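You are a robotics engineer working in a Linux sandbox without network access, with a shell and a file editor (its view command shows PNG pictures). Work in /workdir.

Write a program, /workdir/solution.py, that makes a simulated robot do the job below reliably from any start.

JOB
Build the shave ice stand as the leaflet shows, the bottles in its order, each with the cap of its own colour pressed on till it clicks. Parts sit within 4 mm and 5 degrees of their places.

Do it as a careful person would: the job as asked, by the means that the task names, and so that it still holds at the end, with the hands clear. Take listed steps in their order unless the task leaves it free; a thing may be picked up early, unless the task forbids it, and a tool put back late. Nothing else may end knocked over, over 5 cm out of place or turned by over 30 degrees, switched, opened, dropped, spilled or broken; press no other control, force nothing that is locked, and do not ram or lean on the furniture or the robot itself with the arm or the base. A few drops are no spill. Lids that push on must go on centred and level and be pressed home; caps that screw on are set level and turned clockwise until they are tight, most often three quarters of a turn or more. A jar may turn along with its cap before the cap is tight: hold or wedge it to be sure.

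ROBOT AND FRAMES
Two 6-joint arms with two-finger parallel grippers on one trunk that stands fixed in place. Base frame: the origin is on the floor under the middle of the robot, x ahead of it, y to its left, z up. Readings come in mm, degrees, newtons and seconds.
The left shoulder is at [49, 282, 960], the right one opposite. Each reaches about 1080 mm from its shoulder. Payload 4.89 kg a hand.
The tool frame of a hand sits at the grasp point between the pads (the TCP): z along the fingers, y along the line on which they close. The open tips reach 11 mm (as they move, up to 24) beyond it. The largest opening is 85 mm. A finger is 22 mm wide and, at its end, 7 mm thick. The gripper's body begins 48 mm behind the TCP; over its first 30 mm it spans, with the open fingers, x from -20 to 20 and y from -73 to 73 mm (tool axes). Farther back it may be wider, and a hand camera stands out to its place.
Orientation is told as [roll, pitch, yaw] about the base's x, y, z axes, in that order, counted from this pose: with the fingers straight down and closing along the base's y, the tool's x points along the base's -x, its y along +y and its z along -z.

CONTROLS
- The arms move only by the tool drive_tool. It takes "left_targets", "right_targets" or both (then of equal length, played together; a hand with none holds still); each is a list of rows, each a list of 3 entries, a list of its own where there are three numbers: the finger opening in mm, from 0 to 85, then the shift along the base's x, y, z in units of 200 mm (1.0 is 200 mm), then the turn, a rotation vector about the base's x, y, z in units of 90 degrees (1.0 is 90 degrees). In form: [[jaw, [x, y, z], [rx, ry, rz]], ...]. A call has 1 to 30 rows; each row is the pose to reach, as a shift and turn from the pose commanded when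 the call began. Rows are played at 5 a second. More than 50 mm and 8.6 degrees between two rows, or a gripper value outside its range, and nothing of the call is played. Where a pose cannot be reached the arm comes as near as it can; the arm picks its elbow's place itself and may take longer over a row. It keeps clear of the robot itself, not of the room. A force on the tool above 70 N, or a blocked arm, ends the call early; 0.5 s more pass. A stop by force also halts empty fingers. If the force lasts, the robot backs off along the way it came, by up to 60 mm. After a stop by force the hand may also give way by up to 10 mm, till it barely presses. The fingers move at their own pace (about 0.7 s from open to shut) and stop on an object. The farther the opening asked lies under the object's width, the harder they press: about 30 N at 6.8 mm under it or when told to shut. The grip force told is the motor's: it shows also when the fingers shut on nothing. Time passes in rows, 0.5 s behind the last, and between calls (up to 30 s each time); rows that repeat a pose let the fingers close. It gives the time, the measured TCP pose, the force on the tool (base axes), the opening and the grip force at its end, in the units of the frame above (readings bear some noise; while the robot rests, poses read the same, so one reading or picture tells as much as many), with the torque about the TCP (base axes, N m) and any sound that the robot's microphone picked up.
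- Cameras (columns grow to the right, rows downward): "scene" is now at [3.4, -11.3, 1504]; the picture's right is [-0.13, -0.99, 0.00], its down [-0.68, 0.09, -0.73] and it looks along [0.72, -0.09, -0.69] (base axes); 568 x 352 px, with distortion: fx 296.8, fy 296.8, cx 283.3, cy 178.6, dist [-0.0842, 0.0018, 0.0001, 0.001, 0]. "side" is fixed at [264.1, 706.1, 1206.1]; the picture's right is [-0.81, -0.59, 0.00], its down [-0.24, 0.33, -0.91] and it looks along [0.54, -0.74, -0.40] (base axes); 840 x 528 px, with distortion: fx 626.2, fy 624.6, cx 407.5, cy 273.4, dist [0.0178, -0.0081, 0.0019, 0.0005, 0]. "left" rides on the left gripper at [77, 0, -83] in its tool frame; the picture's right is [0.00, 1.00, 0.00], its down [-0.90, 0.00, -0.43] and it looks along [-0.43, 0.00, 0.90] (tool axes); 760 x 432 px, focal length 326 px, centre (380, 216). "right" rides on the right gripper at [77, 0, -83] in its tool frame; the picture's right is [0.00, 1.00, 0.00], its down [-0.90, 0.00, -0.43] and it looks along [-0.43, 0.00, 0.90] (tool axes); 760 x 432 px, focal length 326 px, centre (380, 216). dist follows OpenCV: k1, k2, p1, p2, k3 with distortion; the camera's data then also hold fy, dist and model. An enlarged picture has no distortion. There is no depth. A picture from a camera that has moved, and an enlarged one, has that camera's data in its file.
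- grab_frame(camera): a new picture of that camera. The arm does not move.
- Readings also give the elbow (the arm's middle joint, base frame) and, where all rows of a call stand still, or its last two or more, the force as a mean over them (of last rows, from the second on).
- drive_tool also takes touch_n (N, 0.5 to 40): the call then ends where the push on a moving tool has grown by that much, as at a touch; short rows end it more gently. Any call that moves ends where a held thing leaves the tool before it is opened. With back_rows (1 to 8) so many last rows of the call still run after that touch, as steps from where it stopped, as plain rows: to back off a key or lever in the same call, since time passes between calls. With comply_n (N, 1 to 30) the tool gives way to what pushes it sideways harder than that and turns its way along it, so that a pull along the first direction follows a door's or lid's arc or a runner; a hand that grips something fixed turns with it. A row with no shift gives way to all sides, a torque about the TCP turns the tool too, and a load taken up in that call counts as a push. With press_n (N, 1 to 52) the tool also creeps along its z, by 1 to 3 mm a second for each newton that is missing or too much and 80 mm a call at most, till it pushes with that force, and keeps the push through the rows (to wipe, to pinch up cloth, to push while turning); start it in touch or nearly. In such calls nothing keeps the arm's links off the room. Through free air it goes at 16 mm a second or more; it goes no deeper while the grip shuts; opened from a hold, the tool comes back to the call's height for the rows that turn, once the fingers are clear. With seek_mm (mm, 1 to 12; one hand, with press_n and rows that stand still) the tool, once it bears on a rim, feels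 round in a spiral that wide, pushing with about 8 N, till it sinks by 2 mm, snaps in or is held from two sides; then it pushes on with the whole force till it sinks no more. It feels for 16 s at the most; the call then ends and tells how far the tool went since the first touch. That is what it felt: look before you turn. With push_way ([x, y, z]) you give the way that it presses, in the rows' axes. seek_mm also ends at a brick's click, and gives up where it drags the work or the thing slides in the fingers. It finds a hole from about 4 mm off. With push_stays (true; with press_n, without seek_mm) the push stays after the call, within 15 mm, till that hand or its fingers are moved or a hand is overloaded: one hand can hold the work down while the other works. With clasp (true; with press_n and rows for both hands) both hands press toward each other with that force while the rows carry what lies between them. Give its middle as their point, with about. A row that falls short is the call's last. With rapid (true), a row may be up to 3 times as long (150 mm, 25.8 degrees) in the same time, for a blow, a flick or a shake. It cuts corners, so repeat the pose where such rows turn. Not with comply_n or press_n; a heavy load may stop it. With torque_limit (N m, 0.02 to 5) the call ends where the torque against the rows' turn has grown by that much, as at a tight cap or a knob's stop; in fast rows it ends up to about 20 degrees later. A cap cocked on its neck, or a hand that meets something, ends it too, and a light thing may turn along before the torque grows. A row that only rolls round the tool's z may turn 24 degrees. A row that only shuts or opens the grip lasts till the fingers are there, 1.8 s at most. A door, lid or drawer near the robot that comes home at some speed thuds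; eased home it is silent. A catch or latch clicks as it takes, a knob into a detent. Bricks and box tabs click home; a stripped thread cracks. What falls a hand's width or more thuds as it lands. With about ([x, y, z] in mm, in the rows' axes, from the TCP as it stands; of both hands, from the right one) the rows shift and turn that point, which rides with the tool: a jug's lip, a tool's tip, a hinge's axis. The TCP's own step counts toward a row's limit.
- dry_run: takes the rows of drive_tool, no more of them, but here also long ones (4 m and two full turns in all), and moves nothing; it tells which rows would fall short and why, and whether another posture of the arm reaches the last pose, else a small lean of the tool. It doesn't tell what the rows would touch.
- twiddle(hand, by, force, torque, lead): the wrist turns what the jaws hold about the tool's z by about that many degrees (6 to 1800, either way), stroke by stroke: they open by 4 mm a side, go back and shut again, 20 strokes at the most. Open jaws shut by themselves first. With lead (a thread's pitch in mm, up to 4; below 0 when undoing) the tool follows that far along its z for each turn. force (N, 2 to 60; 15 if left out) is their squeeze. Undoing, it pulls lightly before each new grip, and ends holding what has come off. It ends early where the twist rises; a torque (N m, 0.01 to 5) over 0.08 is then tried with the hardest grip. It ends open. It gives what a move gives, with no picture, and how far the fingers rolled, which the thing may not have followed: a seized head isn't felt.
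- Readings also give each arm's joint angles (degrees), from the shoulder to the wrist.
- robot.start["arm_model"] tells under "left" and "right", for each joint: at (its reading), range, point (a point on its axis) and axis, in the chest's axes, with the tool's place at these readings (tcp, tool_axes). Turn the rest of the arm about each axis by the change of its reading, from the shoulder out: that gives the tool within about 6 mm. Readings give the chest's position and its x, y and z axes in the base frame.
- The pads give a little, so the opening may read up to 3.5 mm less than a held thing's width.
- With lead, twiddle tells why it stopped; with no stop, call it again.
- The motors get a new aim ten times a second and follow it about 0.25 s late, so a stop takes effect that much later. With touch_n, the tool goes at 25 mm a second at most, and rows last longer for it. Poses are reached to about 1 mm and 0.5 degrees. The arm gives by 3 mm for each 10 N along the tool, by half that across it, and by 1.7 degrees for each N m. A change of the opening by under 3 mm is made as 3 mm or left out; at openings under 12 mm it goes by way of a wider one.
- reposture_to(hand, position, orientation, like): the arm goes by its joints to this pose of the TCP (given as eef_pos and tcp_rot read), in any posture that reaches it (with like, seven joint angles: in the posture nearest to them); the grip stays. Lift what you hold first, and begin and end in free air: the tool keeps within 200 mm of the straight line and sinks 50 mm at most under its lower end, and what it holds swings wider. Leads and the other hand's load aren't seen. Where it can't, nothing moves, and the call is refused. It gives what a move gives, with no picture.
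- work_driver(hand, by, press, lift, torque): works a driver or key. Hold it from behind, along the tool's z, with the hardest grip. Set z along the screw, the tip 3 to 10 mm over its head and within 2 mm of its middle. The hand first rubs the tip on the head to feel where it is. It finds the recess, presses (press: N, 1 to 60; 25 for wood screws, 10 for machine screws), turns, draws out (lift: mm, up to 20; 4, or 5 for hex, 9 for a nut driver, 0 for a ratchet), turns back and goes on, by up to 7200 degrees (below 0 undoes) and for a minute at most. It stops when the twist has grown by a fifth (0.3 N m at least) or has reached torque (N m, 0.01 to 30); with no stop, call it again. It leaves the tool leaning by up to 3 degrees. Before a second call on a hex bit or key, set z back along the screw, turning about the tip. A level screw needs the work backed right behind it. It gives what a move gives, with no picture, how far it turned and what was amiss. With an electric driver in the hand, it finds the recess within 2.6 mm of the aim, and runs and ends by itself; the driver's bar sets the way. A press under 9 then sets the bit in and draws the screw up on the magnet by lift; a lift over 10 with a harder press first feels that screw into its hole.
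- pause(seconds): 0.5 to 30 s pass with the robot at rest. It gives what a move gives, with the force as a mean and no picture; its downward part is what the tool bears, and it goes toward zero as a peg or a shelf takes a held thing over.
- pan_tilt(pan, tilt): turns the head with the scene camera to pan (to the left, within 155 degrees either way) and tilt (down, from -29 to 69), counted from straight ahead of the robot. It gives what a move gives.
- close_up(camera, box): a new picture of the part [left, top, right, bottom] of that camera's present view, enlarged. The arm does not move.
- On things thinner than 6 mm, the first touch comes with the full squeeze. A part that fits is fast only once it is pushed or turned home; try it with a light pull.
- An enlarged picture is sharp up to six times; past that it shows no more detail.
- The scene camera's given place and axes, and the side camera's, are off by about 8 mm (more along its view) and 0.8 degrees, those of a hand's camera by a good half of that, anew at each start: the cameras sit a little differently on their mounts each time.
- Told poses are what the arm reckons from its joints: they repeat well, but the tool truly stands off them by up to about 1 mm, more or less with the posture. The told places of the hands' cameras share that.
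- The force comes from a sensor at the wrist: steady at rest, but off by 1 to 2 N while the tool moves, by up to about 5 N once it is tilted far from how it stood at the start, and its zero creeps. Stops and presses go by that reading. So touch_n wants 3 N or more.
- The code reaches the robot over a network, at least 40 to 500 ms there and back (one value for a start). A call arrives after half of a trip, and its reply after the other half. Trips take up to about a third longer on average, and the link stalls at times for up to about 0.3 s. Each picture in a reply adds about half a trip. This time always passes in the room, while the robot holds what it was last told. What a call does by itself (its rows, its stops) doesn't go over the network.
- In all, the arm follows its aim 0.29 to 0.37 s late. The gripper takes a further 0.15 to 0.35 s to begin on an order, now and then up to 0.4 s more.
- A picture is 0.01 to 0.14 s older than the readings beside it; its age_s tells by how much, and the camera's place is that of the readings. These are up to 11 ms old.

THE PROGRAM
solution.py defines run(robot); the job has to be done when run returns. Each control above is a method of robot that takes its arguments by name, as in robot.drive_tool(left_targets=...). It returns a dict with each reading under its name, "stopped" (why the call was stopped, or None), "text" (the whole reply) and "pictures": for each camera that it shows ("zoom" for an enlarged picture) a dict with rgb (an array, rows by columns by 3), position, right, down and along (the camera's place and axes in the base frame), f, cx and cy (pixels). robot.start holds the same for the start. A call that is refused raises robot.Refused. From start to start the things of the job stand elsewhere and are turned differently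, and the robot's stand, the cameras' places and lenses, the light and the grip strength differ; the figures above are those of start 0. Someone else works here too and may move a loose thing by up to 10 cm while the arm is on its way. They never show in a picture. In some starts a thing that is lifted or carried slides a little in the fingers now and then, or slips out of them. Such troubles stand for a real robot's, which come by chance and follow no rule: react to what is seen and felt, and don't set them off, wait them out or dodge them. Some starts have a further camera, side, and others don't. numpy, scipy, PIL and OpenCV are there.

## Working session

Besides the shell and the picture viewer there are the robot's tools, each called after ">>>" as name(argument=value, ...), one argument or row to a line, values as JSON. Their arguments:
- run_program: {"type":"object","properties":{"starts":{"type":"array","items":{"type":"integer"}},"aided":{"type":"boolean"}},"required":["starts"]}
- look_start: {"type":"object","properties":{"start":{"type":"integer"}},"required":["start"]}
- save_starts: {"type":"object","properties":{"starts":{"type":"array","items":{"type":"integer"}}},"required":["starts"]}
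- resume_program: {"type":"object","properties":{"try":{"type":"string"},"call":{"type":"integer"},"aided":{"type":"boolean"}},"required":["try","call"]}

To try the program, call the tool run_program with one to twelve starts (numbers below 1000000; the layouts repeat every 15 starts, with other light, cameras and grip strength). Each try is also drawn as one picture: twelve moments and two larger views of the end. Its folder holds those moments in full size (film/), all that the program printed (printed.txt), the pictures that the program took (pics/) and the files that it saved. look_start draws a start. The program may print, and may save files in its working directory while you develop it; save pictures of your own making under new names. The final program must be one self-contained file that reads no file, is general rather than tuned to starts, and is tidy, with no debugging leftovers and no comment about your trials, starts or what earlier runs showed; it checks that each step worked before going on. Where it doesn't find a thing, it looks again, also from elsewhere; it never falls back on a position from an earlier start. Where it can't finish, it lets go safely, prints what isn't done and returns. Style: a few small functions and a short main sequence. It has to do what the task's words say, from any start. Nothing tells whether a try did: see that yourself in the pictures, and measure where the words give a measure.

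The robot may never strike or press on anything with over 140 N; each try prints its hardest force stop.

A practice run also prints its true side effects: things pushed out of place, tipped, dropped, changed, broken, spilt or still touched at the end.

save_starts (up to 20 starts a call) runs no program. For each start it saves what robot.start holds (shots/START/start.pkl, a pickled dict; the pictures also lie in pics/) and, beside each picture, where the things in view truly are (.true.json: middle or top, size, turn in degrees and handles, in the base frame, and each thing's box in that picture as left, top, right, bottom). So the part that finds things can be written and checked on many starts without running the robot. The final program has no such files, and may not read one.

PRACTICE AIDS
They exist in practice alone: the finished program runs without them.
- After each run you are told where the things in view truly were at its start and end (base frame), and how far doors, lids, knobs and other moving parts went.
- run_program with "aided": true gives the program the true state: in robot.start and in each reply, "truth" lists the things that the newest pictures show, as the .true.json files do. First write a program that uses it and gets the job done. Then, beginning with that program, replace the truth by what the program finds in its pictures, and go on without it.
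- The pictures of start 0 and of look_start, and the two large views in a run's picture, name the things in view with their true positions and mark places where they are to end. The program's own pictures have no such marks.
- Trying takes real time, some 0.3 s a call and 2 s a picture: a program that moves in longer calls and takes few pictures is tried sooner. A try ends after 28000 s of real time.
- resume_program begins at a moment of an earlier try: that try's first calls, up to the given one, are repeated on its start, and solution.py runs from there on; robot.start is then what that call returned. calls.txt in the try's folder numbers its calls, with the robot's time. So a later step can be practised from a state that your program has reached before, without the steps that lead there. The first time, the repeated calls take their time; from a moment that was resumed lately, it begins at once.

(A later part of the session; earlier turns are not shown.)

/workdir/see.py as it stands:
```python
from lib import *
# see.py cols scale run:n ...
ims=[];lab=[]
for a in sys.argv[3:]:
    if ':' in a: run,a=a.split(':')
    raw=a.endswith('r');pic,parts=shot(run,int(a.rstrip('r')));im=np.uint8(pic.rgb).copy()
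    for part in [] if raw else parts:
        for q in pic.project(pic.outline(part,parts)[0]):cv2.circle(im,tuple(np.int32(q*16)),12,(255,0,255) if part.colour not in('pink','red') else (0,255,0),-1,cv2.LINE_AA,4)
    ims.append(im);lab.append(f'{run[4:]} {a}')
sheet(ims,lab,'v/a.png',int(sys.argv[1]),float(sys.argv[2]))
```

```bash
cd /workdir && export OMP_NUM_THREADS=1 OPENBLAS_NUM_THREADS=1; python see.py 2 1 011_start48:350 355 360 355r 360r 372r; grep -h "in hand" runs/011_start48/notes.txt | tr '\n' '|' | cut -c1-1500; echo; for d in runs/0{09,10,11}_start*; do echo -n "$d: "; awk '/^== brown sign/{f=1} /^  check/{f=0} f' $d/notes.txt | grep -E "^==|short by|felt|!!|after|in hand" | sed -E 's/ +/ /g' | tr '\n' '|' | cut -c1-330; echo; done
```

```text
in hand 0 0.98 [-0.8 -0.   0.6  0.1  0.  -0.2]|in hand 0 0.97 [-0.1  0.4  0.  -0.4  0.3  0.1]|in hand 0 0.93 [-0.8  0.   0.2  0.2 -0.  -0. ]|in hand 0 0.96 [-0.3 -0.3  0.2 -0.2 -0.1  0. ]|in hand 0 0.98 [-0.2 -0.   0.3 -0.2 -0.   0. ]|in hand 0 0.89 [ 0.3  0.3 -0.7  0.   0.1 -0. ]|in hand 0 0.88 [-0.3  0.1 -0.5  0.3 -0.1 -0. ]|in hand 0 0.87 [-0.7 -0.1 -0.6  0.1 -0.5 -0.1]|in hand 0 0.91 [-1.1  0.1  3.6  0.1 -2.7 -0.1]|in hand 0 0.93 [-0.2 -0.1 -0.6  0.2 -0.2 -0.1]|in hand 0 0.96 [-0.   0.3 -0.  -0.2  0.5  0.3]|in hand 0 0.97 [ 0.3  0.2 -1.4 -0.   3.4  0. ]|in hand 0 0.97 [-0.   0.5 -1.1  0.2  3.4 -0.3]|in hand 0 0.97 [-0.   0.1  0.1 -0.1 -0.3 -0.4]|in hand 0 0.97 [ 0.1  1.   0.3 -0.1 -1.3  0.2]|in hand 0 0.85 [-0.6 -0.1  0.1 -0.1  0.6  0. ]|in hand 0 0.86 [-0.2  0.4  0.1 -0.1  0.6  0. ]|in hand 0 0.83 [-0.5  0.4  1.  -0.1  0.2  0.1]|

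runs/009_start31: == brown sign right 11.8 0.0 stop 40.0 40.0|in hand 0 0.95 [-0.3 -0.8 2.2 0.2 -1.3 0.1]|short by [ 0.1 -0.1 -0.8]|== white end block right 66 1.5 seat 30.0 30.0|in hand 0 0.97 [-0.5 -0.5 0.8 0.1 1.1 0.3]|short by [ 0.6 -0.3 0.3]|after 0.98 [ 0.1 -0. -0.3] [ 0.4 -0.1 0.5] |== brown three-hole rail right 54 0.2 seat 0.0 0.0|in han

runs/009_start32: == brown sign right 11.8 0.0 seat 40.0 40.0|in hand 0 0.95 [ 0.7 0.2 -1.6 -0.1 1.1 0.1]|short by [-0.1 0. 7. ]|felt [-0.9 -0.6 0.6]|in hand 0 0.91 [ 1.1 0.1 -2.3 -0.1 1.5 0.3]|after 0.93 [-0.3 -0.9 0.6] [ 0.1 0.2 -0.2] |

runs/009_start33: 
runs/009_start35: 
runs/009_start36: 
runs/009_start37: 
runs/009_start38: 
runs/009_start40: 
runs/010_start33: == brown sign right 11.8 0.0 seat 40.0 40.0|in hand 0 0.77 [-4.2 0.5 2.9 -0.1 -3. 0.1]|short by [-0.2 0.3 8.5]|felt [4.3 0.4 6.4]|in hand 0 0.85 [-4.8 -0.6 2.4 0.3 -3.2 -0.1]|in hand 0 0.74 [ 0.9 0.9 -0.7 -0.2 0.7 0.3]|short by [-0. -0.1 8. ]|felt [-0.3 -2.7 6.9]|in hand 0 0.71 [-7.2 0.1 3.7 0.1 -4.7 -0. ]|in hand 0 0.74 [-2.2 -

runs/010_start35: == brown sign right 11.8 0.0 seat 50.0 50.0|in hand 0 0.85 [-0.7 -0.7 -1.6 0.1 0.5 -0.1]|short by [ 0.2 -0.4 1.6]|after 0.46 [-0.1 -0.1 0.7] [ 0. -0.7 -0.2] |

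runs/010_start36: == brown sign right 11.8 0.0 stop 40.0 40.0|in hand 0 0.94 [-0.1 0. -0. -0.2 0.3 0.1]|short by [ 0.4 -0.3 -0.1]|== pink cup right 57.5 0.0 seat 40.0 40.0|in hand 0 0.85 [ 0.6 -0.4 1.5 -0.2 -0.2 0.2]|short by [-0. 0.3 -0.1]|after 0.8 [-0.4 0.6 0.2] [0.5 0.1 0. ] |== brown sign right 11.8 0.0 seat 50.0 50.0|in hand 0 0.93 [ 1.2 -0

runs/010_start37: == brown sign right 11.8 0.0 seat 50.0 50.0|in hand 0 0.85 [ 0.4 0.6 -2.1 -0.3 1.2 0.1]|short by [-0.9 0.3 7.3]|felt [ 0.9 -0.2 1.5]|in hand 0 0.86 [-1. -0.2 1.4 -0. -1. -0. ]|after 0.44 [-0.2 -0.3 0.6] [ 0.1 -0.6 0.3] |

runs/010_start38: == brown sign right 11.8 0.0 seat 50.0 50.0|in hand 0 0.82 [-0.1 0.7 -2.1 -0.3 0.9 0.4]|short by [ 0.1 -0.6 1.5]|after 0.28 [-0.1 -1. 1.1] [ 0.2 -1. -0. ] |

runs/010_start40: == brown sign right 11.8 0.0 stop 40.0 40.0|in hand 0 0.95 [ 1.5 -0.3 6.6 0.1 -2.2 -0. ]|short by [-0. 0.4 -0.2]|== white end block right 66 1.5 seat 40.0 40.0|in hand 0 0.95 [-1.7 0.1 2.1 -0.1 -1.2 -0.2]|short by [0.3 0.2 5.6]|felt [-0.5 -0.8 -1.6]|in hand 0 0.87 [-0.7 -0.1 -1.7 -0.1 0.2 0.3]|after 0.98 [-0.1 -0.5 -0.5] [ 1. 0.

runs/010_start41: == brown sign right 11.8 0.0 seat 50.0 50.0|in hand 0 0.8 [ 0.8 -1.5 -0.2 0.1 0.4 -0.1]|short by [-0. 0.1 0.4]|after 0.26 [ 0.3 0.6 -0.1] [-0.1 -0.6 -0.1] |

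runs/010_start42: == brown sign right 11.8 0.0 seat 50.0 50.0|in hand 0 0.79 [ 0.3 -0.2 -1.8 -0.1 1. 0.2]|short by [-0.2 0.2 1.1]|after 0.34 [0.1 0.4 0.3] [ 0.1 -0.9 -0.1] |

runs/011_start43: == brown sign right 11.8 0.5 seat 50.0 50.0|short by [-0.4 0.2 0.8]|after 0.49 [ 0.5 -0. -0.6] [-0.1 1.6 -0.6] |

runs/011_start44: == brown sign right 11.8 0.5 seat 50.0 50.0|short by [ 0.1 -0.1 0.5]|after 0.53 [ 0.5 -0.7 -0.5] [ 0. 2.4 -0.9] |

runs/011_start45: == brown sign right 11.8 0.0 stop 40.0 40.0|short by [ 0.4 0.3 -0.1]|== pink cup right 57.5 0.5 seat 50.0 50.0|in hand 0 0.77 [ 1.7 -0. 0.1 -0.3 1.6 0.3]|short by [ 0.4 -0.1 -0.9]|after 0.79 [0.6 0.5 0.2] [ 0.3 -0. 0. ] |== brown sign right 11.8 0.5 seat 50.0 50.0|short by [-0.3 -0.4 0.5]|after 0.43 [ 0.5 -0.2 -0.7] [-0.1 2.2 -0

runs/011_start48: == brown sign right 11.8 0.5 seat 50.0 50.0|short by [0.4 0.2 6.2]|felt [-0.9 -0.3 5.3]|!! it slipped out of the fingers|

runs/011_start49: == brown sign right 11.8 0.5 seat 50.0 50.0|short by [-0.3 0. 0.4]|after 0.7 [0. 0.2 0.1] [-0.2 -0.2 -0.3] |

runs/011_start51: == brown sign right 11.8 0.0 stop 40.0 40.0|short by [-0.1 -0.5 0.1]|== pink cup right 57.5 0.0 seat 40.0 40.0|in hand 0 0.86 [-0.2 -0.8 0.5 0.1 -0.1 -0.1]|short by [-0.7 -0. -1.6]|after 0.77 [-0.9 -0.1 0.7] [ 0.3 -0.6 0. ] |== brown sign right 11.8 0.5 seat 50.0 50.0|short by [-0.5 0.3 0.2]|after 0.62 [-0.2 -0.5 1. ] [-0.4 0.7 

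runs/011_start55: == brown sign right 11.8 0.0 stop 40.0 40.0|short by [-0.6 0.3 0.2]|== white end block right 66 1.5 seat 40.0 40.0|in hand 0 0.97 [-0.8 0.4 2.4 -0.3 -2.4 -0.1]|short by [-0. 0.7 0.7]|after 0.98 [-0.1 -0.3 -0.2] [ 0.8 0.3 -0.1] |== brown three-hole rail right 54 0.2 seat 0.0 0.0|in hand 0 0.96 [-0.7 0.2 0.5 0.1 -0. -0.2]|short by

runs/011_start56: == brown sign right 11.8 0.5 seat 50.0 50.0|short by [-0.5 0.2 0.5]|after 0.67 [-0.1 -0.1 0.8] [-0.1 -0.6 -0.1] |
```

View /workdir/v/a.png

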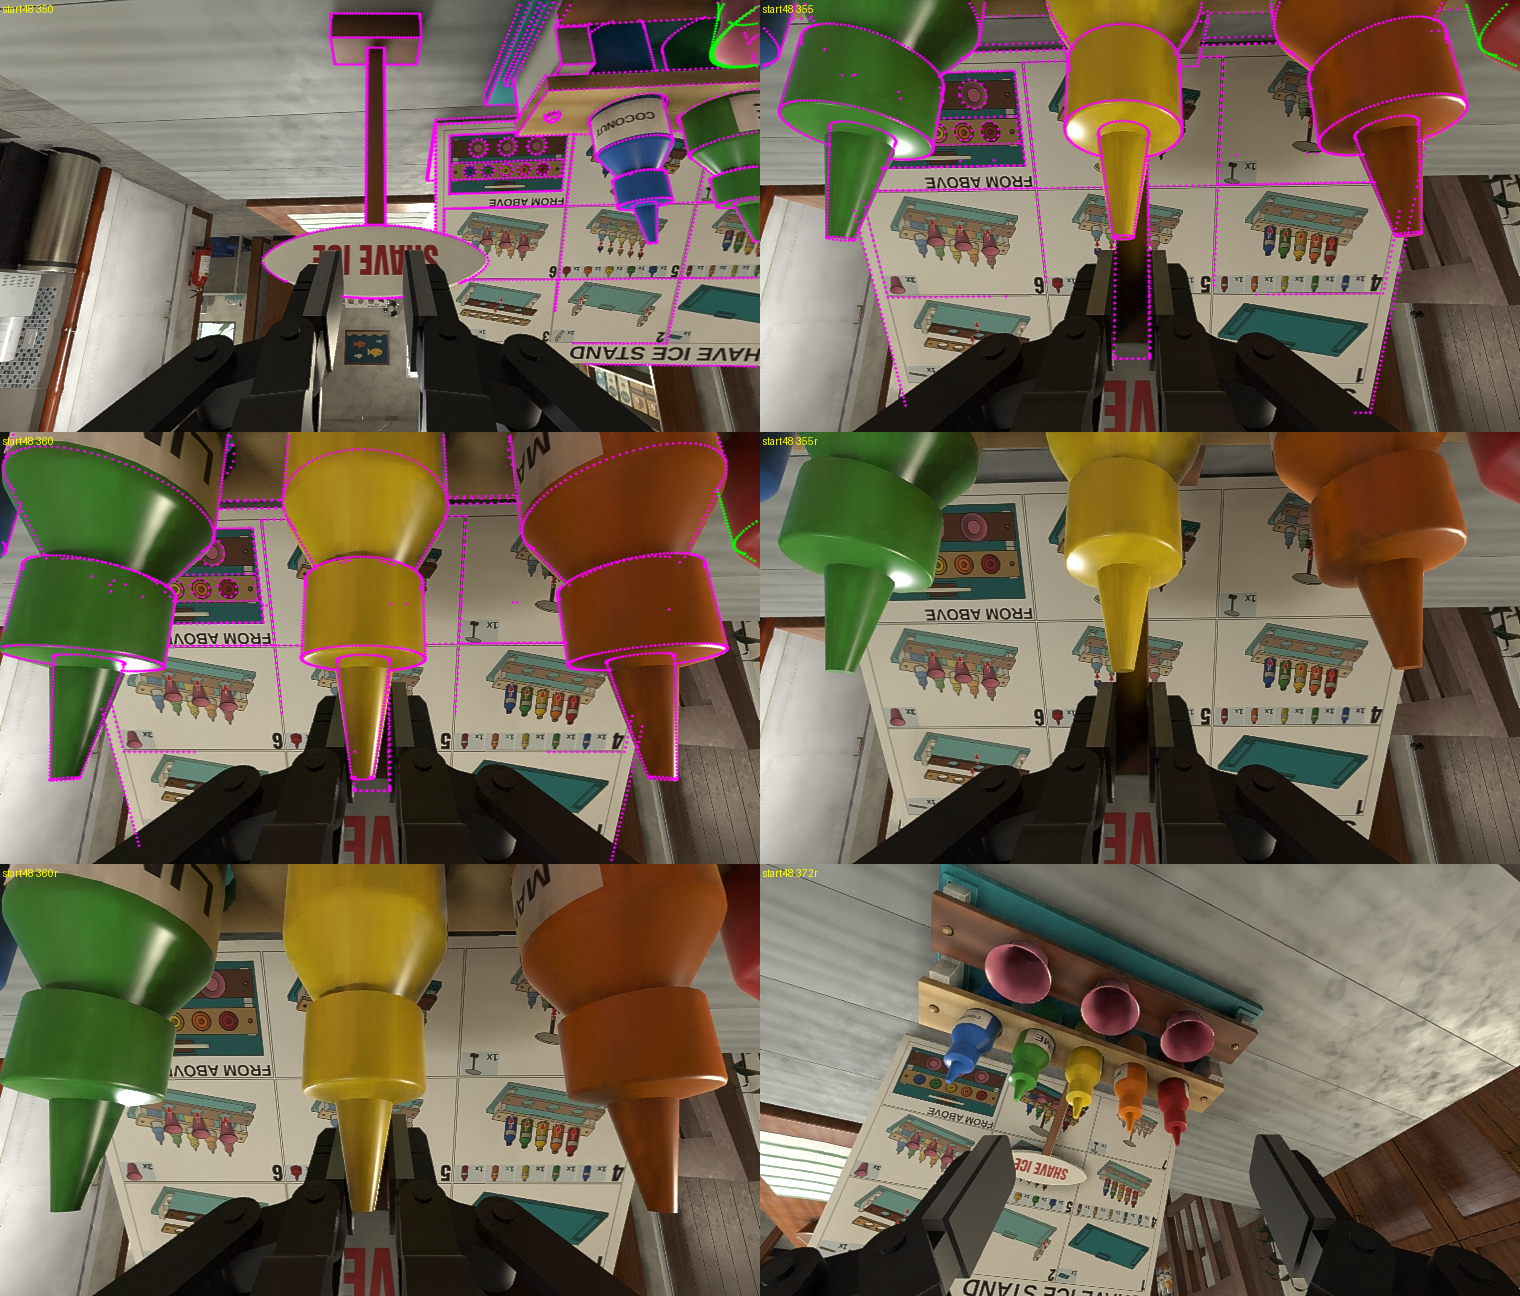

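```bash
cd /workdir && for s in 43 44 45 49 55; do echo "--- $s"; grep -E -B7 "^!! " runs/011_start$s/notes.txt | grep -v "pic " | cut -c1-170; done
```

```text
--- 43
== green bottle right 38 0.0 seat 20.0 20.0
   78 t=191/442 r [863.  121.  917.3] F[ 0.  -0.2  0.1] w50.0/50 g0   
confirm 0.79 [ 0.2 -0.1 -0.   0.  -0.   0. ]
   80 t=196/447 r [876.6 129.4 823.9] F[ 0.   0.2 -0.3] w50.0/50 g0 [6]  
   81 t=198/449 r [877.6 129.1 824.2] F[-0.3  0.6 -0.1] w37.2/30 g33   
   82 t=199/451 r [876.7 130.2 852.5] F[-0.3  0.4  0.5] w28.8/30 g5  stopped in row 4 (right hand): the held thing left the tool 
!! it slipped out of the fingers
--
== pink cup right 57.5 0.0 seat 0.0 0.0
   289 t=721/1122 r [ 715.9 -521.4  898.2] F[0.  0.7 0.3] w69.6/70 g0   
confirm 0.78 [-1.5  0.  -0.  -0.  -0.  -0. ]
   291 t=726/1127 r [ 714.9 -520.4  803.7] F[-0.3  0.2 -0.1] w69.6/70 g0 [6]  
   292 t=728/1130 r [ 715.3 -520.3  804.7] F[-0.9  0.2  2.4] w53.6/54 g28   
   293 t=729/1131 r [ 714.9 -520.2  814.3] F[-0.1  0.4 -0.8] w56.0/54 g5  stopped in row 2 (right hand): the held thing left the tool 
!! it slipped out of the fingers
--
   333 t=831/1256 r [ 899.3 -622.2  897.3] F[-0.2  0.3  0.1] w69.2/70 g0   
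confirm 0.76 [-0.6  0.  -0.  -0.   0.   0. ]
   335 t=836/1262 r [ 907.6 -623.9  803.7] F[-0.1  0.1  0.4] w69.2/70 g0 [6]  
   336 t=837/1263 r [ 907.5 -624.   803.7] F[-0.4  0.1  0.1] w53.2/54 g0   
   337 t=839/1264 r [ 907.5 -624.   803.7] F[-0.5  0.1  0.1] w69.2/70 g0   
   338 t=841/1266 r [ 899.8 -621.4  897.9] F[-0.3  0.4 -0.5] w69.2/70 g0   
!! the grip missed
--- 44
   34 t=103/358 r [ 875.1 -198.5  815.7] F[-2.1 -1.2  1.1] w18.0/10 g24 [5] stopped in row 3 (right hand): TOUCH 
short by [-0.6  0.  19.3]
   35 t=121/386 r [ 869.3 -202.6  811.8] F[ 6.6 -5.8  7.3] w18.0/10 g25 [12, [0, 0, -1], 4]  the right tool went since the first touch: [-5.7, -4.2, -3.8]
felt [-6.4 -4.1 15.4]
in hand 8 0.66 [-0.3  1.2 -9.8 -0.6 -2.1  0.5]
host 0.7 [-1.9 -3.7  0.   0.   0.  -0.2]
!! it has slid too far in the fingers
--
== tan five-hole rail right 54 0.2 seat 10.0 10.0
   106 t=288/593 r [683.7 180.3 859.1] F[ 1.1  0.  -0.6] w66.2/66 g0   
confirm 0.95 [-0.5  0.3 -0.  -0.  -0.   0.1]
   108 t=293/598 r [683.6 189.4 764.5] F[ 1.  -0.1 -0.3] w65.9/66 g0 [6]  
   109 t=295/600 r [683.6 189.4 764.8] F[ 0.9 -0.2  0.2] w54.0/46 g35   
   110 t=297/602 r [683.  189.3 791.7] F[ 1.   0.3 -0.5] w43.2/46 g0  stopped in row 4 (right hand): the held thing left the tool 
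!! it slipped out of the fingers
--
== blue bottle left 38 0.0 seat 30.0 30.0
   166 t=436/758 l [728.1 366.7 915.3] F[-1.9 -1.8  0.4] w50.0/50 g0   
confirm 0.91 [ 0.9 -0.3  0.  -0.   0.   0. ]
   168 t=441/763 l [754.4 364.2 822.8] F[-1.7 -2.1  0.4] w50.0/50 g0 [6]  
   169 t=443/766 l [754.4 364.2 823. ] F[-1.8 -2.2  0.5] w37.4/30 g35   
   170 t=445/768 l [753.7 364.3 851.6] F[-2.2 -1.2  1.1] w29.5/30 g10  stopped in row 4 (left hand): the held thing left the tool 
!! it slipped out of the fingers
--- 45
   271 t=724/1169 r [ 738.4 -555.8  898.3] F[0.3 0.5 0.4] w70.4/70 g0   
confirm 0.8 [-0.7 -0.2  0.  -0.  -0.   0. ]
   273 t=729/1173 r [ 737.9 -556.1  804.1] F[-0.1  0.2 -0.1] w70.4/70 g0 [6]  
   274 t=730/1174 r [ 737.9 -556.1  804.5] F[0.2 0.4 0.8] w56.0/54 g6   
   275 t=732/1176 r [ 737.8 -555.   830.9] F[ 0.   0.6 -0.7] w56.0/54 g6   
   276 t=734/1178 r [ 784.4 -418.9  855.4] F[ 0.   0.3 -0.7] w53.2/54 g0  stopped in row 6 (right hand): the held thing left the tool 
!! it slipped out of the fingers
--
   303 t=809/1265 r [ 677.6 -589.6  862.4] F[-1.4 -0.3 -2.1] w70.4/70 g0   
confirm 0.85 [ 0.2 -1.  -0.   0.1  0.1  0.5]
   305 t=814/1270 r [ 702.9 -573.6  773.1] F[-0.8 -0.6 -2. ] w70.4/70 g0 [6]  
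   306 t=816/1272 r [ 702.8 -573.6  773.4] F[-0.6 -1.  -0.8] w56.4/54 g7   
   307 t=817/1274 r [ 702.7 -573.7  800. ] F[-1.6 -0.4 -2.7] w56.4/54 g7   
   308 t=822/1280 r [ 777.  -346.   863.3] F[-0.9 -0.3 -1.8] w53.2/54 g0  stopped in row 17 (right hand): the held thing left the tool 
!! it slipped out of the fingers
--
   361 t=955/1437 r [ 890.5 -549.7  898. ] F[0.6 0.4 0.1] w70.0/70 g0   
confirm 0.85 [-0.1 -0.1 -0.   0.   0.  -0. ]
   363 t=960/1442 r [ 890.5 -548.7  803.9] F[0.2 0.6 0.1] w70.0/70 g0 [6]  
   364 t=962/1443 r [ 890.6 -548.7  804.2] F[0.6 0.9 0.8] w56.4/54 g5   
   365 t=963/1445 r [ 890.7 -549.9  830.9] F[ 0.1  0.7 -0.7] w56.4/54 g5   
   366 t=966/1448 r [ 807.4 -538.4 1003.9] F[ 0.4  0.3 -0.7] w54.0/54 g0  stopped in row 8 (right hand): the held thing left the tool heard: thud
!! it slipped out of the fingers
--- 49
== tan five-hole rail right 54 0.2 seat 10.0 10.0
   65 t=168/409 r [691.   83.4 859. ] F[ 0.  -0.2 -0.3] w66.5/66 g0   
confirm 0.96 [ 0.2 -0.1 -0.  -0.  -0.  -0. ]
   67 t=173/416 r [692.1  91.4 766.1] F[0.3 0.5 4.6] w66.5/66 g1 [6]  
   68 t=175/419 r [692.6  91.8 770.1] F[-1.2  0.1 10.3] w47.2/46 g3   
   69 t=176/421 r [690.4  91.  786.3] F[-0.1 -0.1 -0.9] w46.5/46 g0   
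!! it slipped out of the fingers
--
   278 t=735/1156 l [953.4 312.7 849.5] F[-0.4 -0.6  2.8] w38.0/38 g0   
confirm 0.95 [ 0.6 -0.5  0.   0.1 -0.2 -0.6]
   280 t=740/1161 l [966.5 271.  764.5] F[-0.5 -0.5  2.9] w38.0/38 g0 [6]  
   281 t=741/1162 l [966.5 271.  764.5] F[-0.2 -0.5  3. ] w26.0/18 g29   
   282 t=743/1164 l [966.4 270.3 792.8] F[ 0.2 -0.7  2.1] w26.0/18 g29   
   283 t=746/1168 l [965.9 150.3 828.6] F[ 0.3 -0.5  2.1] w16.8/18 g0  stopped in row 10 (left hand): the held thing left the tool 
!! it slipped out of the fingers
--- 55
   79 t=215/469 r [684.7 138.6 858.3] F[ 1.1 -1.3 -1.1] w66.0/66 g0   
confirm 0.96 [-0.6  0.3 -0.  -0.  -0.  -0. ]
   81 t=221/475 r [684.1 147.7 764.4] F[ 0.9 -1.  -0.2] w66.0/66 g0 [6]  
   82 t=223/478 r [684.1 147.7 764.5] F[ 0.4 -1.2 -0.3] w54.0/46 g38   
   83 t=224/480 r [684.  147.5 792.3] F[ 1.1 -1.  -0.3] w54.0/46 g38   
   84 t=227/483 r [744.7 106.6 921.7] F[ 0.6 -0.8 -0.4] w46.0/46 g0  stopped in row 9 (right hand): the held thing left the tool heard: thud
!! it slipped out of the fingers
--
== pink cup right 57.5 0.0 seat 10.0 10.0
   323 t=908/1418 r [ 775.3 -329.1  898.5] F[ 0.4 -0.7 -0.2] w70.0/70 g0   
confirm 0.77 [ 0.1 -0.3 -0.  -0.  -0.   0. ]
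   325 t=914/1422 r [ 783.4 -334.   802.8] F[-0.2  0.   0.3] w70.0/70 g0 [6]  
   326 t=916/1425 r [ 783.3 -334.   803.2] F[-0.3 -0.3  0.4] w55.2/54 g6  stopped in row 1 (right hand): the held thing left the tool 
!! stopped in row 1 (right hand): the held thing left the tool; the commanded pose is now the measured one
```

```bash
cd /workdir && cat src/d_vision.py
```

```text
# ---------------------------------------------------------------- pictures

COLOURS = {  # hue, half the range of hues, least and most saturation
    "red": (0, 11, 0.4, 1.1), "orange": (26, 11, 0.58, 1.1), "yellow": (49, 10, 0.54, 1.1), "green": (108, 28, 0.28, 1.1),
    "blue": (219, 14, 0.33, 1.1), "teal": (187, 15, 0.22, 1.1), "pink": (337, 14, 0.2, 0.7), "brown": (18, 10, 0.2, 0.7),
    "tan": (37, 9, 0.22, 0.62), "white": (0, 360, -1, 0.26), "printed": (0, 360, 0.28, 1.1)}
CONTRASTS = np.float32([[0.33, 0.6, 0.3], [0.33, -0.6, 0.3], [0.33, 0, -0.6]])
WORK_AREA = np.array([[520, -800], [1220, 620]])
SURE = 0.55


def doubt(shifts, turns, pose=np.eye(4)):
    """The stiffness with which a pose is held that may be off by so much along and about the given axes."""
    axes = block_diag(pose[:3, :3], pose[:3, :3])
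    return axes @ np.diag(np.r_[shifts, turns] ** -2.0) @ axes.T


ON_A_SURFACE = doubt((20, 20, 0.02), (0.01, 0.01, 20))
ANYHOW = doubt((10, 10, 10), (12, 12, 12))
ON_A_MOUNT = doubt((5, 5, 7), (0.6, 0.6, 0.6))


def ramp(value, width):
    return np.clip(value / width + 0.5, 0, 1)


def in_work_area(points):
    return ((points[..., :2] > WORK_AREA[0]) & (points[..., :2] < WORK_AREA[1])).all(-1)


@dataclass(eq=False)
class Camera:
    """What is learnt about a hand's camera: how it truly sits on its mount, and its white balance."""
    pose: np.ndarray = field(default_factory=lambda: np.eye(4))
    gains: np.ndarray = None
    pivot = property(lambda self: self.pose)
    carriers = property(lambda self: [self])


class Picture:
    def __init__(self, data, camera, tool, jaw):
        self.told = frame(data["right"], data["down"], data["along"], data["position"])
        self.camera, self.fingers = camera, Part(finger_shape(round(jaw)), pose=tool)
        self.rgb, self.f = np.uint8(data["rgb"]), data["f"]
        self.centre, self.size = np.array([data["cx"], data["cy"]]) - 0.5, np.array(self.rgb.shape[1::-1])
        if camera.gains is None:
            camera.gains = self.balance()
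        self.blurred, self.tints = {}, {}
        self.number = data.get("number")  #DEV

    @property
    def pose(self):
        return self.told @ self.camera.pose

    @property
    def eye(self):
        return self.pose[:3, 3]

    def balance(self):
        """Colour gains that make the table neutral."""
        pixels = np.argwhere(np.ones(self.size // 8)) * 8
        colours = np.float32(self.rgb[pixels[:, 1], pixels[:, 0]])[in_work_area(self.spot(pixels, TABLE))]
        grey = np.median(unit(colours[colours.max(1) > 50]), axis=0)
        return grey.mean() / grey

    def project(self, points):
        local = moved(inv(self.pose), points)
        return local[..., :2] / np.maximum(local[..., 2:], 1) * self.f + self.centre

    def spot(self, pixels, height):
        """The points at this height that the pixels show."""
        rays = level((pixels - self.centre) / self.f, 1) @ self.pose[:3, :3].T
        return self.eye + rays * (height - self.eye[2]) / np.minimum(rays[:, 2:], -1e-6)

    def grain(self, point):
        """Millimetres to a pixel at this point."""
        return np.maximum((point - self.eye) @ self.pose[:3, 2], 1) / self.f

    def across(self, points, ways):
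        """Unit normals, in the picture, of edges through the points."""
        return unit(self.project(points + ways) - self.project(points))[..., ::-1] * [1, -1]

    def shows(self, points, scenery):
        pixels = self.project(points)
        seen = ((pixels > 2) & (pixels < self.size - 3)).all(1)
        for part in [self.fingers] + scenery:
            if seen.any():
                seen[seen] = ~part.hides(points[seen], self.eye)
        return seen

    def sample(self, image, points):
        """The values of a map at the points; 0 outside the picture."""
        pixels = np.int32(self.project(points).clip(-1, self.size) + 1.5)
        return np.pad(image, 1)[pixels[:, 1], pixels[:, 0]]

    def tint(self, colour):
        """How well each pixel fits a colour, from 0 to 1."""
        if colour not in self.tints:
            hue, hues, least, most = COLOURS[colour]
            h, s, v = cv2.split(cv2.cvtColor(cv2.GaussianBlur(self.rgb * self.camera.gains, (0, 0), 0.8), cv2.COLOR_RGB2HSV))
            fits = ramp(hues - abs((h - hue + 180) % 360 - 180), 6) * ramp(s - least, 0.12) * ramp(most - s, 0.12)
            if colour == "white":
                around = cv2.resize(cv2.medianBlur(np.uint8(v[::8, ::8].clip(0, 255)), 17), self.size)
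                fits *= ramp(v / (around + 1.0) - 1.22, 0.16)
            self.tints[colour] = np.uint8(255 * fits * ramp(v - 22, 12))
        return self.tints[colour] / np.float32(255)

    def contrast(self, blur):
        """Brightness and two colour differences, in 64ths of a grey level."""
        if blur not in self.blurred:
            self.blurred[blur] = np.int16(cv2.GaussianBlur(self.rgb @ (64 * CONTRASTS), (0, 0), 0.7 * blur))
        return self.blurred[blur]

    def crossings(self, pixels, normals, step):
        """Where edges cross the normals through the pixels: offsets in pixels, and strengths."""
        offsets, beside = np.arange(-12, 13) * step, np.arange(-2, 3) * step
        grid = (pixels[:, None, None] + normals[:, None, None] * offsets[:, None, None]
                + (normals[:, ::-1] * [1, -1])[:, None, None] * beside[:, None])
        profile = cv2.remap(self.contrast(step), np.float32(grid).reshape(len(pixels), -1, 2), None, cv2.INTER_LINEAR,
                            borderMode=cv2.BORDER_REPLICATE).reshape(len(pixels), 25, 5, 3).mean(2) / 64
        slope = norm(profile[:, 2:] - profile[:, :-2], axis=2)
        before, here, after = slope[:, :-2], slope[:, 1:-1], slope[:, 2:]
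        peak = (here > before) & (here >= after)
        where = offsets[2:-2] + peak * step * (before - after) / np.where(peak, 2 * (before - 2 * here + after), 1)
        return where, peak * here ** 2 / (here ** 2 + 36) * np.sqrt(here / 30)

    def outline(self, part, scenery):
        """Points on the edges of a part that this picture should show, with their normals."""
        spacing = max(3 * self.grain(part.middle), part.kind.radius / 60)
        points, ways = part.kind.edges(moved(inv(part.pose), self.eye), min(spacing, part.kind.radius / 4))
        points, ways = moved(part.pose, points), ways @ part.pose[:3, :3].T
        seen = self.shows(points, [part] + [other for other in scenery if other is not part])
        return points[seen], self.across(points[seen], ways[seen])


# ---------------------------------------------------------------- fitting models to pictures

def edge_terms(picture, points, normals, reach):
    """For model edge points: the way in which a move shows, and the picture's edges near them (mm)."""
    pixels, grain = picture.project(points), picture.grain(points)
    step = int(np.clip(np.ceil(reach / np.median(grain) / 10), 1, 4))
    where, strength = picture.crossings(pixels, normals, step)
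    ways = np.c_[normals, -np.sum(normals * (pixels - picture.centre), 1) / picture.f] @ picture.pose[:3, :3].T
    return ways, where * grain[:, None], strength, np.maximum(reach / 2.5, 0.8 * grain)


def levers(points, ways, pivot):
    """How far the points go along their ways for each mm and degree of a twist about the pivot."""
    return np.c_[ways @ pivot[:3, :3], np.radians(np.cross(points - pivot[:3, 3], ways)) @ pivot[:3, :3]]


def fit(doubts, pictures, scenery, reaches):
    """Moves parts, and cameras on their mounts, till the models' edges lie on those in the pictures.

    The doubts tell by how much each may be off; the reaches how far to look for an edge, round after round.
    """
    slots = {thing: slice(6 * k, 6 * k + 6) for k, thing in enumerate(doubts)}
    stiffness, total = block_diag(*doubts.values()), np.zeros(6 * len(doubts))
    for reach in reaches:
        terms = []
        for part, picture in itertools.product([thing for thing in doubts if isinstance(thing, Part)], pictures):
            points, normals = picture.outline(part, scenery)
            if len(points) > 5:
                ways, *found = edge_terms(picture, points, normals, reach)
                slopes = np.zeros((len(points), len(total)))
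                for carrier in set(part.carriers) & set(slots):
                    slopes[:, slots[carrier]] = levers(points, ways, carrier.pivot)
                if picture.camera in slots:
                    slopes[:, slots[picture.camera]] = -levers(points, ways, picture.pose)
                terms.append([slopes, *found])
        if not terms:
            return
        slopes, offsets, strengths, widths = (np.concatenate(column) for column in zip(*terms))
        change = np.zeros(len(total))
        for narrowing in np.linspace(1, 0.6, 12):
            pull = strengths * np.exp(-0.5 * ((offsets - (slopes @ change)[:, None]) / (narrowing * widths[:, None])) ** 2)
            weights = 0.2 / (pull.sum(1) + 0.15) / (narrowing * widths) ** 2
            change = np.linalg.solve((slopes.T * weights * pull.sum(1)) @ slopes + stiffness,
                                     slopes.T @ (weights * np.sum(pull * offsets, 1)) - stiffness @ total)
        total += change
        moves = {thing: thing.pivot @ twist(change[slot]) @ inv(thing.pivot) for thing, slot in slots.items()}
        for thing in slots:
            for carrier in thing.carriers:
                thing.pose = moves.get(carrier, np.eye(4)) @ thing.pose


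def tints_at(points, colour, pictures, scenery):
    """How well the points have the colour, wherever a picture shows them."""
    return np.concatenate([picture.sample(picture.tint(colour), points[picture.shows(points, scenery)]) for picture in pictures])


def skin_tints(part, pictures, scenery):
    skin = moved(part.pose, part.kind.coloured(part.pose)[:120])
    return tints_at(skin, part.colour, pictures, [part] + [other for other in scenery if other is not part])


def colour_share(part, pictures, scenery):
    tints = skin_tints(part, pictures, scenery)
    return (tints.sum() + 5) / (len(tints) + 10)


def edge_share(parts, pictures, scenery):
    """The share of the parts' edges that the pictures bear out."""
    marks = []
    for part, picture in itertools.product(parts, pictures):
        points, normals = picture.outline(part, scenery)
        if len(points) > 5:
            _, offsets, strengths, widths = edge_terms(picture, points, normals, 1.5)
            marks += list(np.max(np.minimum(3 * strengths, 1) * (abs(offsets) < 1.5 * widths[:, None]), axis=1))
    return np.sum(marks) / (len(marks) + 5)


def belief(part, pictures, scenery):
    """From 0 to 1: how well the pictures bear out that the part is where it is thought to be."""
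    return edge_share([part], pictures, scenery) * min(colour_share(part, pictures, scenery) / 0.55, 1)


# ---------------------------------------------------------------- searching pictures for a part

def evenly(points, count):
    return points[np.linspace(0, len(points) - 1, count).astype(int)]


@lru_cache(maxsize=40)
def stencils(kind, rest, elevation):
    """A kind turned all round on one of its rests, as an eye over the x axis sees it: poses, edges, skin."""
    pose = np.reshape(rest, (4, 4))
    repeats = kind.spins if abs(pose[2, 2]) > 0.99 else 1
    middle = moved(pose, kind.skin.mean(0))
    poses = turn(Z, np.arange(0, 360 / repeats, 360 if repeats > 2 else 5)) @ shift(-middle) @ pose
    eye, found = moved(turn(Y, -elevation), 420 * X), []
    for pose in poses:
        local = moved(inv(pose), eye)
        (points, ways), skin = kind.edges(local, kind.paint.radius / 12), kind.coloured(pose)
        seen = (norm(points - kind.paint.middle, axis=1) < 1.2 * kind.paint.radius) & ~kind.hides(points, local)
        skin = skin[~kind.hides(skin, local)]
        if len(skin) > 15 and seen.any():
            found.append((pose, moved(pose, evenly(points[seen], 90)), evenly(ways[seen], 90) @ pose[:3, :3].T,
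                          moved(pose, evenly(skin, 40))))
    return [np.array(column) for column in zip(*found)]


def evidence(picture, tint, pixel, scale, half):
    """A scaled cut-out about a pixel: eight maps of edges by direction, and one of the colour."""
    warp = np.c_[scale * np.eye(2), pixel - scale * half]
    cut = lambda image, border: cv2.warpAffine(image, warp, (2 * half + 1,) * 2, flags=cv2.WARP_INVERSE_MAP | cv2.INTER_LINEAR,
                                               borderMode=border)
    down, right = np.gradient(cut(picture.contrast(int(np.clip(scale + 0.5, 1, 4))), cv2.BORDER_REPLICATE) / 64, axis=(0, 1))
    power = np.array([np.sum((right * np.cos(a) + down * np.sin(a)) ** 2, -1) for a in np.arange(8) * np.pi / 8])
    edges = (power / (power.max(0) + 1e-6)) ** 4 * power / (power + 70)
    return np.float32([*edges, cut(tint, cv2.BORDER_CONSTANT)])


def best_match(kind, rest, picture, tint, seed):
    """The score and pose of the stencil that fits best about a seed point."""
    ray, scale, half, play = picture.eye - seed, max(kind.paint.radius / picture.grain(seed) / 28, 0.7), 70, 16
    poses, points, ways, skin = stencils(kind, tuple(rest.flat), round(90 - angle_between(ray, Z), -1))
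    place, pixel = shift(seed) @ turn(Z, np.degrees(np.arctan2(ray[1], ray[0]))), picture.project(seed)
    normals = picture.across(moved(place, points), ways @ place[:3, :3].T)
    layers = np.c_[np.int32(np.round(np.arctan2(normals[..., 1], normals[..., 0]) * 8 / np.pi)) % 8, np.full(skin.shape[:2], 8)]
    cells = (picture.project(moved(place, np.concatenate([points, skin], 1))) - pixel) / scale + half - play
    cells = np.int32(np.clip(cells + 0.5, 0, 2 * (half - play)))
    windows = sliding_window_view(evidence(picture, tint, pixel, scale, half), (2 * play + 1,) * 2, (1, 2))
    samples = windows[layers, cells[..., 1], cells[..., 0]]
    scores = samples[:, :90].mean(1) * np.sqrt(samples[:, 90:].mean(1))
    k, row, column = np.unravel_index(scores.argmax(), scores.shape)
    spot = picture.spot(pixel + scale * (np.array([[column, row]]) - play), seed[2])[0]
    return scores.max(), shift(spot - seed) @ place @ poses[k]


def unexplained(part, picture, scenery):
    """The map of a part's colour, without what known things account for."""
    tint = picture.tint(part.colour)
    for other in scenery:
        if other.colour == part.colour or LEAFLET in (part.kind, other.kind) or part.kind is BLOCK and other.kind is not BASE:
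            for hull in (hull for solid in other.kind.solids for hull in solid.hulls):
                pixels = picture.project(moved(other.pose, hull)).clip(-5000, 5000)
                cv2.fillConvexPoly(tint, cv2.convexHull(np.int32(pixels + 0.5)), 0)
    return tint


def blobs(tint):
    mask = cv2.morphologyEx(np.uint8(tint > 0.5), cv2.MORPH_OPEN, np.ones((3, 3)))
    _, _, stats, middles = cv2.connectedComponentsWithStats(cv2.morphologyEx(mask, cv2.MORPH_CLOSE, np.ones((5, 5))))
    return middles[1:], stats[1:, cv2.CC_STAT_AREA]


def ranked(part, matches, pictures, scenery):
    """The poses of the best stencil matches, in the order in which all the pictures favour them."""
    matches = sorted(matches, key=lambda match: -match[0])[:25]
    return [pose for _, pose in sorted(matches, key=lambda match: -match[0] * colour_share(part.at(match[1]), pictures, scenery))]


def guesses_on_table(part, pictures, scenery, rests):
    matches = []
    for picture in pictures:
        tint = unexplained(part, picture, scenery)
        middles, areas = blobs(tint)
        for rest in rests:
            seeds = picture.spot(middles, TABLE + moved(rest, part.kind.skin.mean(0))[2])
            sizes = np.sqrt(areas) * picture.grain(seeds) / part.kind.paint.radius
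            likely = np.flatnonzero(in_work_area(seeds) & (sizes > 0.15) & (sizes < 3))
            matches += [best_match(part.kind, rest, picture, tint, seeds[k]) for k in likely[np.argsort(-sizes[likely])][:10]]
    return ranked(part, matches, pictures, scenery)


def guesses_anywhere(part, pictures, scenery):
    """Poses at any height and slant, about the place where the sights of the part's colour cross."""
    grid = np.mgrid[WORK_AREA[0, 0]:WORK_AREA[1, 0]:7, WORK_AREA[0, 1]:WORK_AREA[1, 1]:7, TABLE + 5:TABLE + 140:7].reshape(3, -1).T
    tints = [unexplained(part, picture, scenery) for picture in pictures]
    votes = np.array([picture.sample(cv2.GaussianBlur(tint, (0, 0), 3), grid) for picture, tint in zip(pictures, tints)])
    total = votes.sum(0)
    crowd = (total >= 0.75 * total.max()) & (norm(grid - grid[total.argmax()], axis=1) < 1.5 * part.kind.radius)
    slants = turn(X, np.arange(0, 181, 20)) if part.kind.spins > 2 else part.kind.rests + part.kind.falls
    matches = [best_match(part.kind, slant, pictures[k], tints[k], grid[crowd].mean(0))
               for k in np.argsort(-votes[:, crowd].sum(1))[:3] if votes[k, crowd].mean() > 0.2 for slant in slants]
    return ranked(part, matches, pictures, scenery)


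def alike(kind, a, b, within):
    """Whether two poses put a body in nearly the same space."""
    return abs(kind.distance(moved(inv(a) @ b, kind.cloud[:60]))).max() < within


def mirror_images(kind, pose):
    """Poses that are easily mistaken for this one: the base or a block turned end for end."""
    pivots = [shift(moved(pose, kind.middle + y * Y)) for y in {BASE: [0], BLOCK: [0, 35]}.get(kind, [])]
    return [pivot @ turn(Z, 180) @ inv(pivot) @ pose for pivot in pivots]


def best_fit(part, guesses, pictures, scenery, freedom):
    """The belief in the best pose that comes of the guesses, and that pose."""
    best, tried = (0.0, None), []
    for guess in guesses:
        if len(tried) >= (2 if best[0] > SURE else 5):
            break
        if any(alike(part.kind, guess, other, part.kind.radius / 10) for other in tried):
            continue
        tried.append(guess)
        for probe in map(part.at, [guess] + mirror_images(part.kind, guess)):
            fit({probe: freedom}, pictures, scenery, np.geomspace(3 + part.kind.radius / 16, 1.5, 4))
            probe.pose = shift(Z * max(TABLE - moved(probe.pose, part.kind.corners)[:, 2].min(), 0)) @ probe.pose
            cloud = moved(probe.pose, part.kind.cloud)
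            if all(other.distance(cloud).min() > -4.5 for other in scenery):
                best = max(best, (belief(probe, pictures, scenery), probe.pose), key=lambda match: match[0])
    return best


def find(part, pictures, scenery, thorough=False):
    """Searches for a part as it usually rests and, if thorough, also fallen over or off the table top."""
    on_table = lambda rests: best_fit(part, guesses_on_table(part, pictures, scenery, rests), pictures, scenery, ON_A_SURFACE)
    found = [on_table(part.kind.rests)]
    if thorough and found[0][0] < 0.75 and part.kind.falls:
        found.append(on_table(part.kind.falls))
    if thorough and max(sure for sure, _ in found) < 0.7 and part.kind not in (BASE, LEAFLET):
        sure, pose = best_fit(part, guesses_anywhere(part, pictures, scenery), pictures, scenery, ANYHOW)
        found.append((sure - 0.05, pose))
    return max(found, key=lambda match: match[0])
```

```bash
cd /workdir && sed -n '/^== white end block/,/^!!/p' runs/011_start44/notes.txt | head -24 | cut -c1-170; sed -n 25,34p runs/011_start44/calls.txt | cut -c1-150; for d in runs/0{09,10,11}_start*; do echo -n "${d:5}: "; awk '/^== /{f=($0 ~ /pink cup/); n=0} f&&/^   [0-9]/{ if(match($0,/w[0-9.]+\/(54|35) g[0-9]+/)&&n<3){printf "%s ", substr($0,RSTART,RLENGTH); n++; if(n==3) printf "| "}} f&&/^!!/{printf "!! | "}' $d/notes.txt | sed 's/\/54//g'; echo; done
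```

```text
== white end block right 18 0.0 seat 0.0 0.0
   25 t=82/330 l [ 399.9  559.9 1099.1] F[ 0.1 -0.4  0.1] w85.3/85 g0   
   26 t=86/332 r [ 617.3 -272.4  877.1] F[-0.1  0.1 -0.2] w29.9/30 g0   
confirm 0.93 [-0.3  0.2 -0.  -0.  -0.  -0.1]
   pic 27
   28 t=91/338 r [ 617.4 -272.8  782. ] F[0.3 0.2 0.1] w29.9/30 g0 [6]  
   29 t=92/340 r [ 617.4 -272.8  782.1] F[-0.5  0.4  2.2] w18.0/10 g24   
   30 t=94/342 r [ 617.3 -271.9  810.5] F[ 0.7 -0.1 -1.2] w18.0/10 g25   
   31 t=99/349 r [ 869.4 -198.9  821. ] F[-2.4 -0.1  0.7] w18.0/10 g24   
in hand 8 0.68 [ -3.6  -0.6   2.1   0.2 -13.5   0.4]
host 0.91 [-0.4  0.1  0.   0.   0.   0. ]
   pic 32
   33 t=102/356 r [ 874.7 -198.6  815.6] F[-5.8 -1.2 12. ] w18.0/10 g24   
   34 t=103/358 r [ 875.1 -198.5  815.7] F[-2.1 -1.2  1.1] w18.0/10 g24 [5] stopped in row 3 (right hand): TOUCH 
short by [-0.6  0.  19.3]
   35 t=121/386 r [ 869.3 -202.6  811.8] F[ 6.6 -5.8  7.3] w18.0/10 g25 [12, [0, 0, -1], 4]  the right tool went since the first touch: [-5.7, -4.2, -3.8]
felt [-6.4 -4.1 15.4]
in hand 8 0.66 [-0.3  1.2 -9.8 -0.6 -2.1  0.5]
host 0.7 [-1.9 -3.7  0.   0.   0.  -0.2]
   pic 36
!! it has slid too far in the fingers
== white end block right 18 0.0 seat 0.0 0.0
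   65 t=196/473 l [ 400.2  559.3 1100. ] F[ 1.2 -0.8  1.1] w85.3/85 g0   
   66 t=200/476 r [ 617.9 -271.8  877.6] F[ 0.3 -0.1  0.1] w29.9/30 g0   
25 81.6 s drive_tool
26 85.8 s drive_tool
27 85.8 s grab_frame
28 91.0 s drive_tool
29 92.5 s drive_tool
30 94.0 s drive_tool
31 99.2 s drive_tool
32 99.2 s grab_frame
33 102.2 s drive_tool
34 103.3 s drive_tool
009_start31: w56.0 g9 w56.0 g8 w56.0 g9 | w56.0 g9 w56.0 g9 w56.0 g9 | w54.4 g12 !! | w56.0 g7 w56.0 g6 w56.0 g7 | 
009_start32: w56.4 g6 w56.4 g7 w56.4 g6 | w55.2 g4 w55.2 g4 w55.2 g4 | w56.1 g7 w56.1 g6 w56.1 g7 | 
009_start33: 
009_start35: 
009_start36: 
009_start37: 
009_start38: 
009_start40: 
010_start33: w55.5 g6 w55.5 g5 w55.5 g5 | w56.4 g7 w56.4 g6 w56.4 g7 | w55.5 g6 w55.5 g5 w55.5 g6 | 
010_start35: w55.9 g6 w55.9 g5 w55.9 g5 | w55.9 g7 w55.9 g7 w55.9 g6 | w56.4 g8 w56.4 g8 w55.9 g8 | 
010_start36: w56.2 g6 w56.2 g5 w56.2 g5 | w56.6 g9 w56.6 g9 w56.6 g8 | w56.2 g6 w56.2 g5 w56.2 g6 | 
010_start37: w56.1 g6 w56.1 g6 w56.1 g6 | w56.4 g9 w56.4 g9 w56.4 g8 | w56.4 g9 w56.4 g8 w56.4 g9 | 
010_start38: w55.9 g10 w55.9 g9 w55.9 g9 | w55.9 g11 w55.9 g11 w55.9 g11 | w56.4 g10 w56.4 g10 w56.4 g10 | 
010_start40: w55.2 g5 w55.2 g6 w55.2 g5 | w55.2 g4 w55.2 g4 w55.2 g5 | w55.9 g6 w55.9 g6 w55.9 g5 | 
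010_start41: w55.2 g5 w55.2 g4 w55.2 g4 | w56.4 g8 w56.4 g8 w56.4 g9 | w56.4 g9 w56.4 g9 w56.4 g9 | 
010_start42: w55.2 g8 w55.2 g8 w55.2 g8 | w56.0 g11 w56.0 g11 w56.0 g11 | w56.0 g10 w56.0 g9 w56.0 g10 | 
011_start43: w53.6 g28 w56.0 g5 !! | w56.4 g8 w56.4 g8 w56.4 g9 | w53.2 g0 !! | w56.0 g6 w56.0 g6 w56.0 g6 | w56.4 g9 w56.4 g9 w56.4 g9 | 
011_start44: w56.2 g9 w56.2 g8 w56.2 g8 | w55.1 g5 w55.1 g5 w55.1 g4 | w55.1 g4 w55.1 g4 w55.1 g4 | 
011_start45: w56.0 g6 w56.0 g6 w53.2 g0 | !! | w56.4 g7 w56.4 g7 w53.2 g0 | !! | w55.6 g5 w55.6 g5 w55.6 g6 | w55.6 g4 w55.6 g4 w55.2 g2 | w56.4 g5 w56.4 g5 w54.0 g0 | !! | w55.6 g3 w55.6 g4 w55.6 g4 | w56.4 g6 w56.4 g7 w56.4 g7 | 
011_start48: w56.4 g6 w56.4 g6 w56.4 g6 | w56.4 g6 w56.4 g6 w56.4 g6 | w56.8 g6 w56.8 g6 w56.8 g7 | 
011_start49: w56.8 g6 w56.5 g7 w56.5 g6 | w55.5 g5 w55.5 g5 w55.5 g5 | w56.8 g7 w56.8 g6 w56.8 g7 | 
011_start51: w55.2 g3 w55.2 g4 w55.2 g4 | w56.3 g7 w56.3 g7 w56.3 g6 | w55.7 g4 w55.7 g4 w55.7 g4 | 
011_start55: w55.2 g6 !! | w55.2 g6 w55.2 g5 w55.2 g5 | w55.6 g5 w55.6 g5 w55.6 g6 | w55.6 g7 w55.2 g7 w54.8 g6 | 
011_start56: w56.1 g9 w56.1 g8 w56.1 g8 | w56.1 g9 w56.1 g8 w56.1 g8 | w56.4 g8 w56.4 g8 w56.1 g10 | 
```

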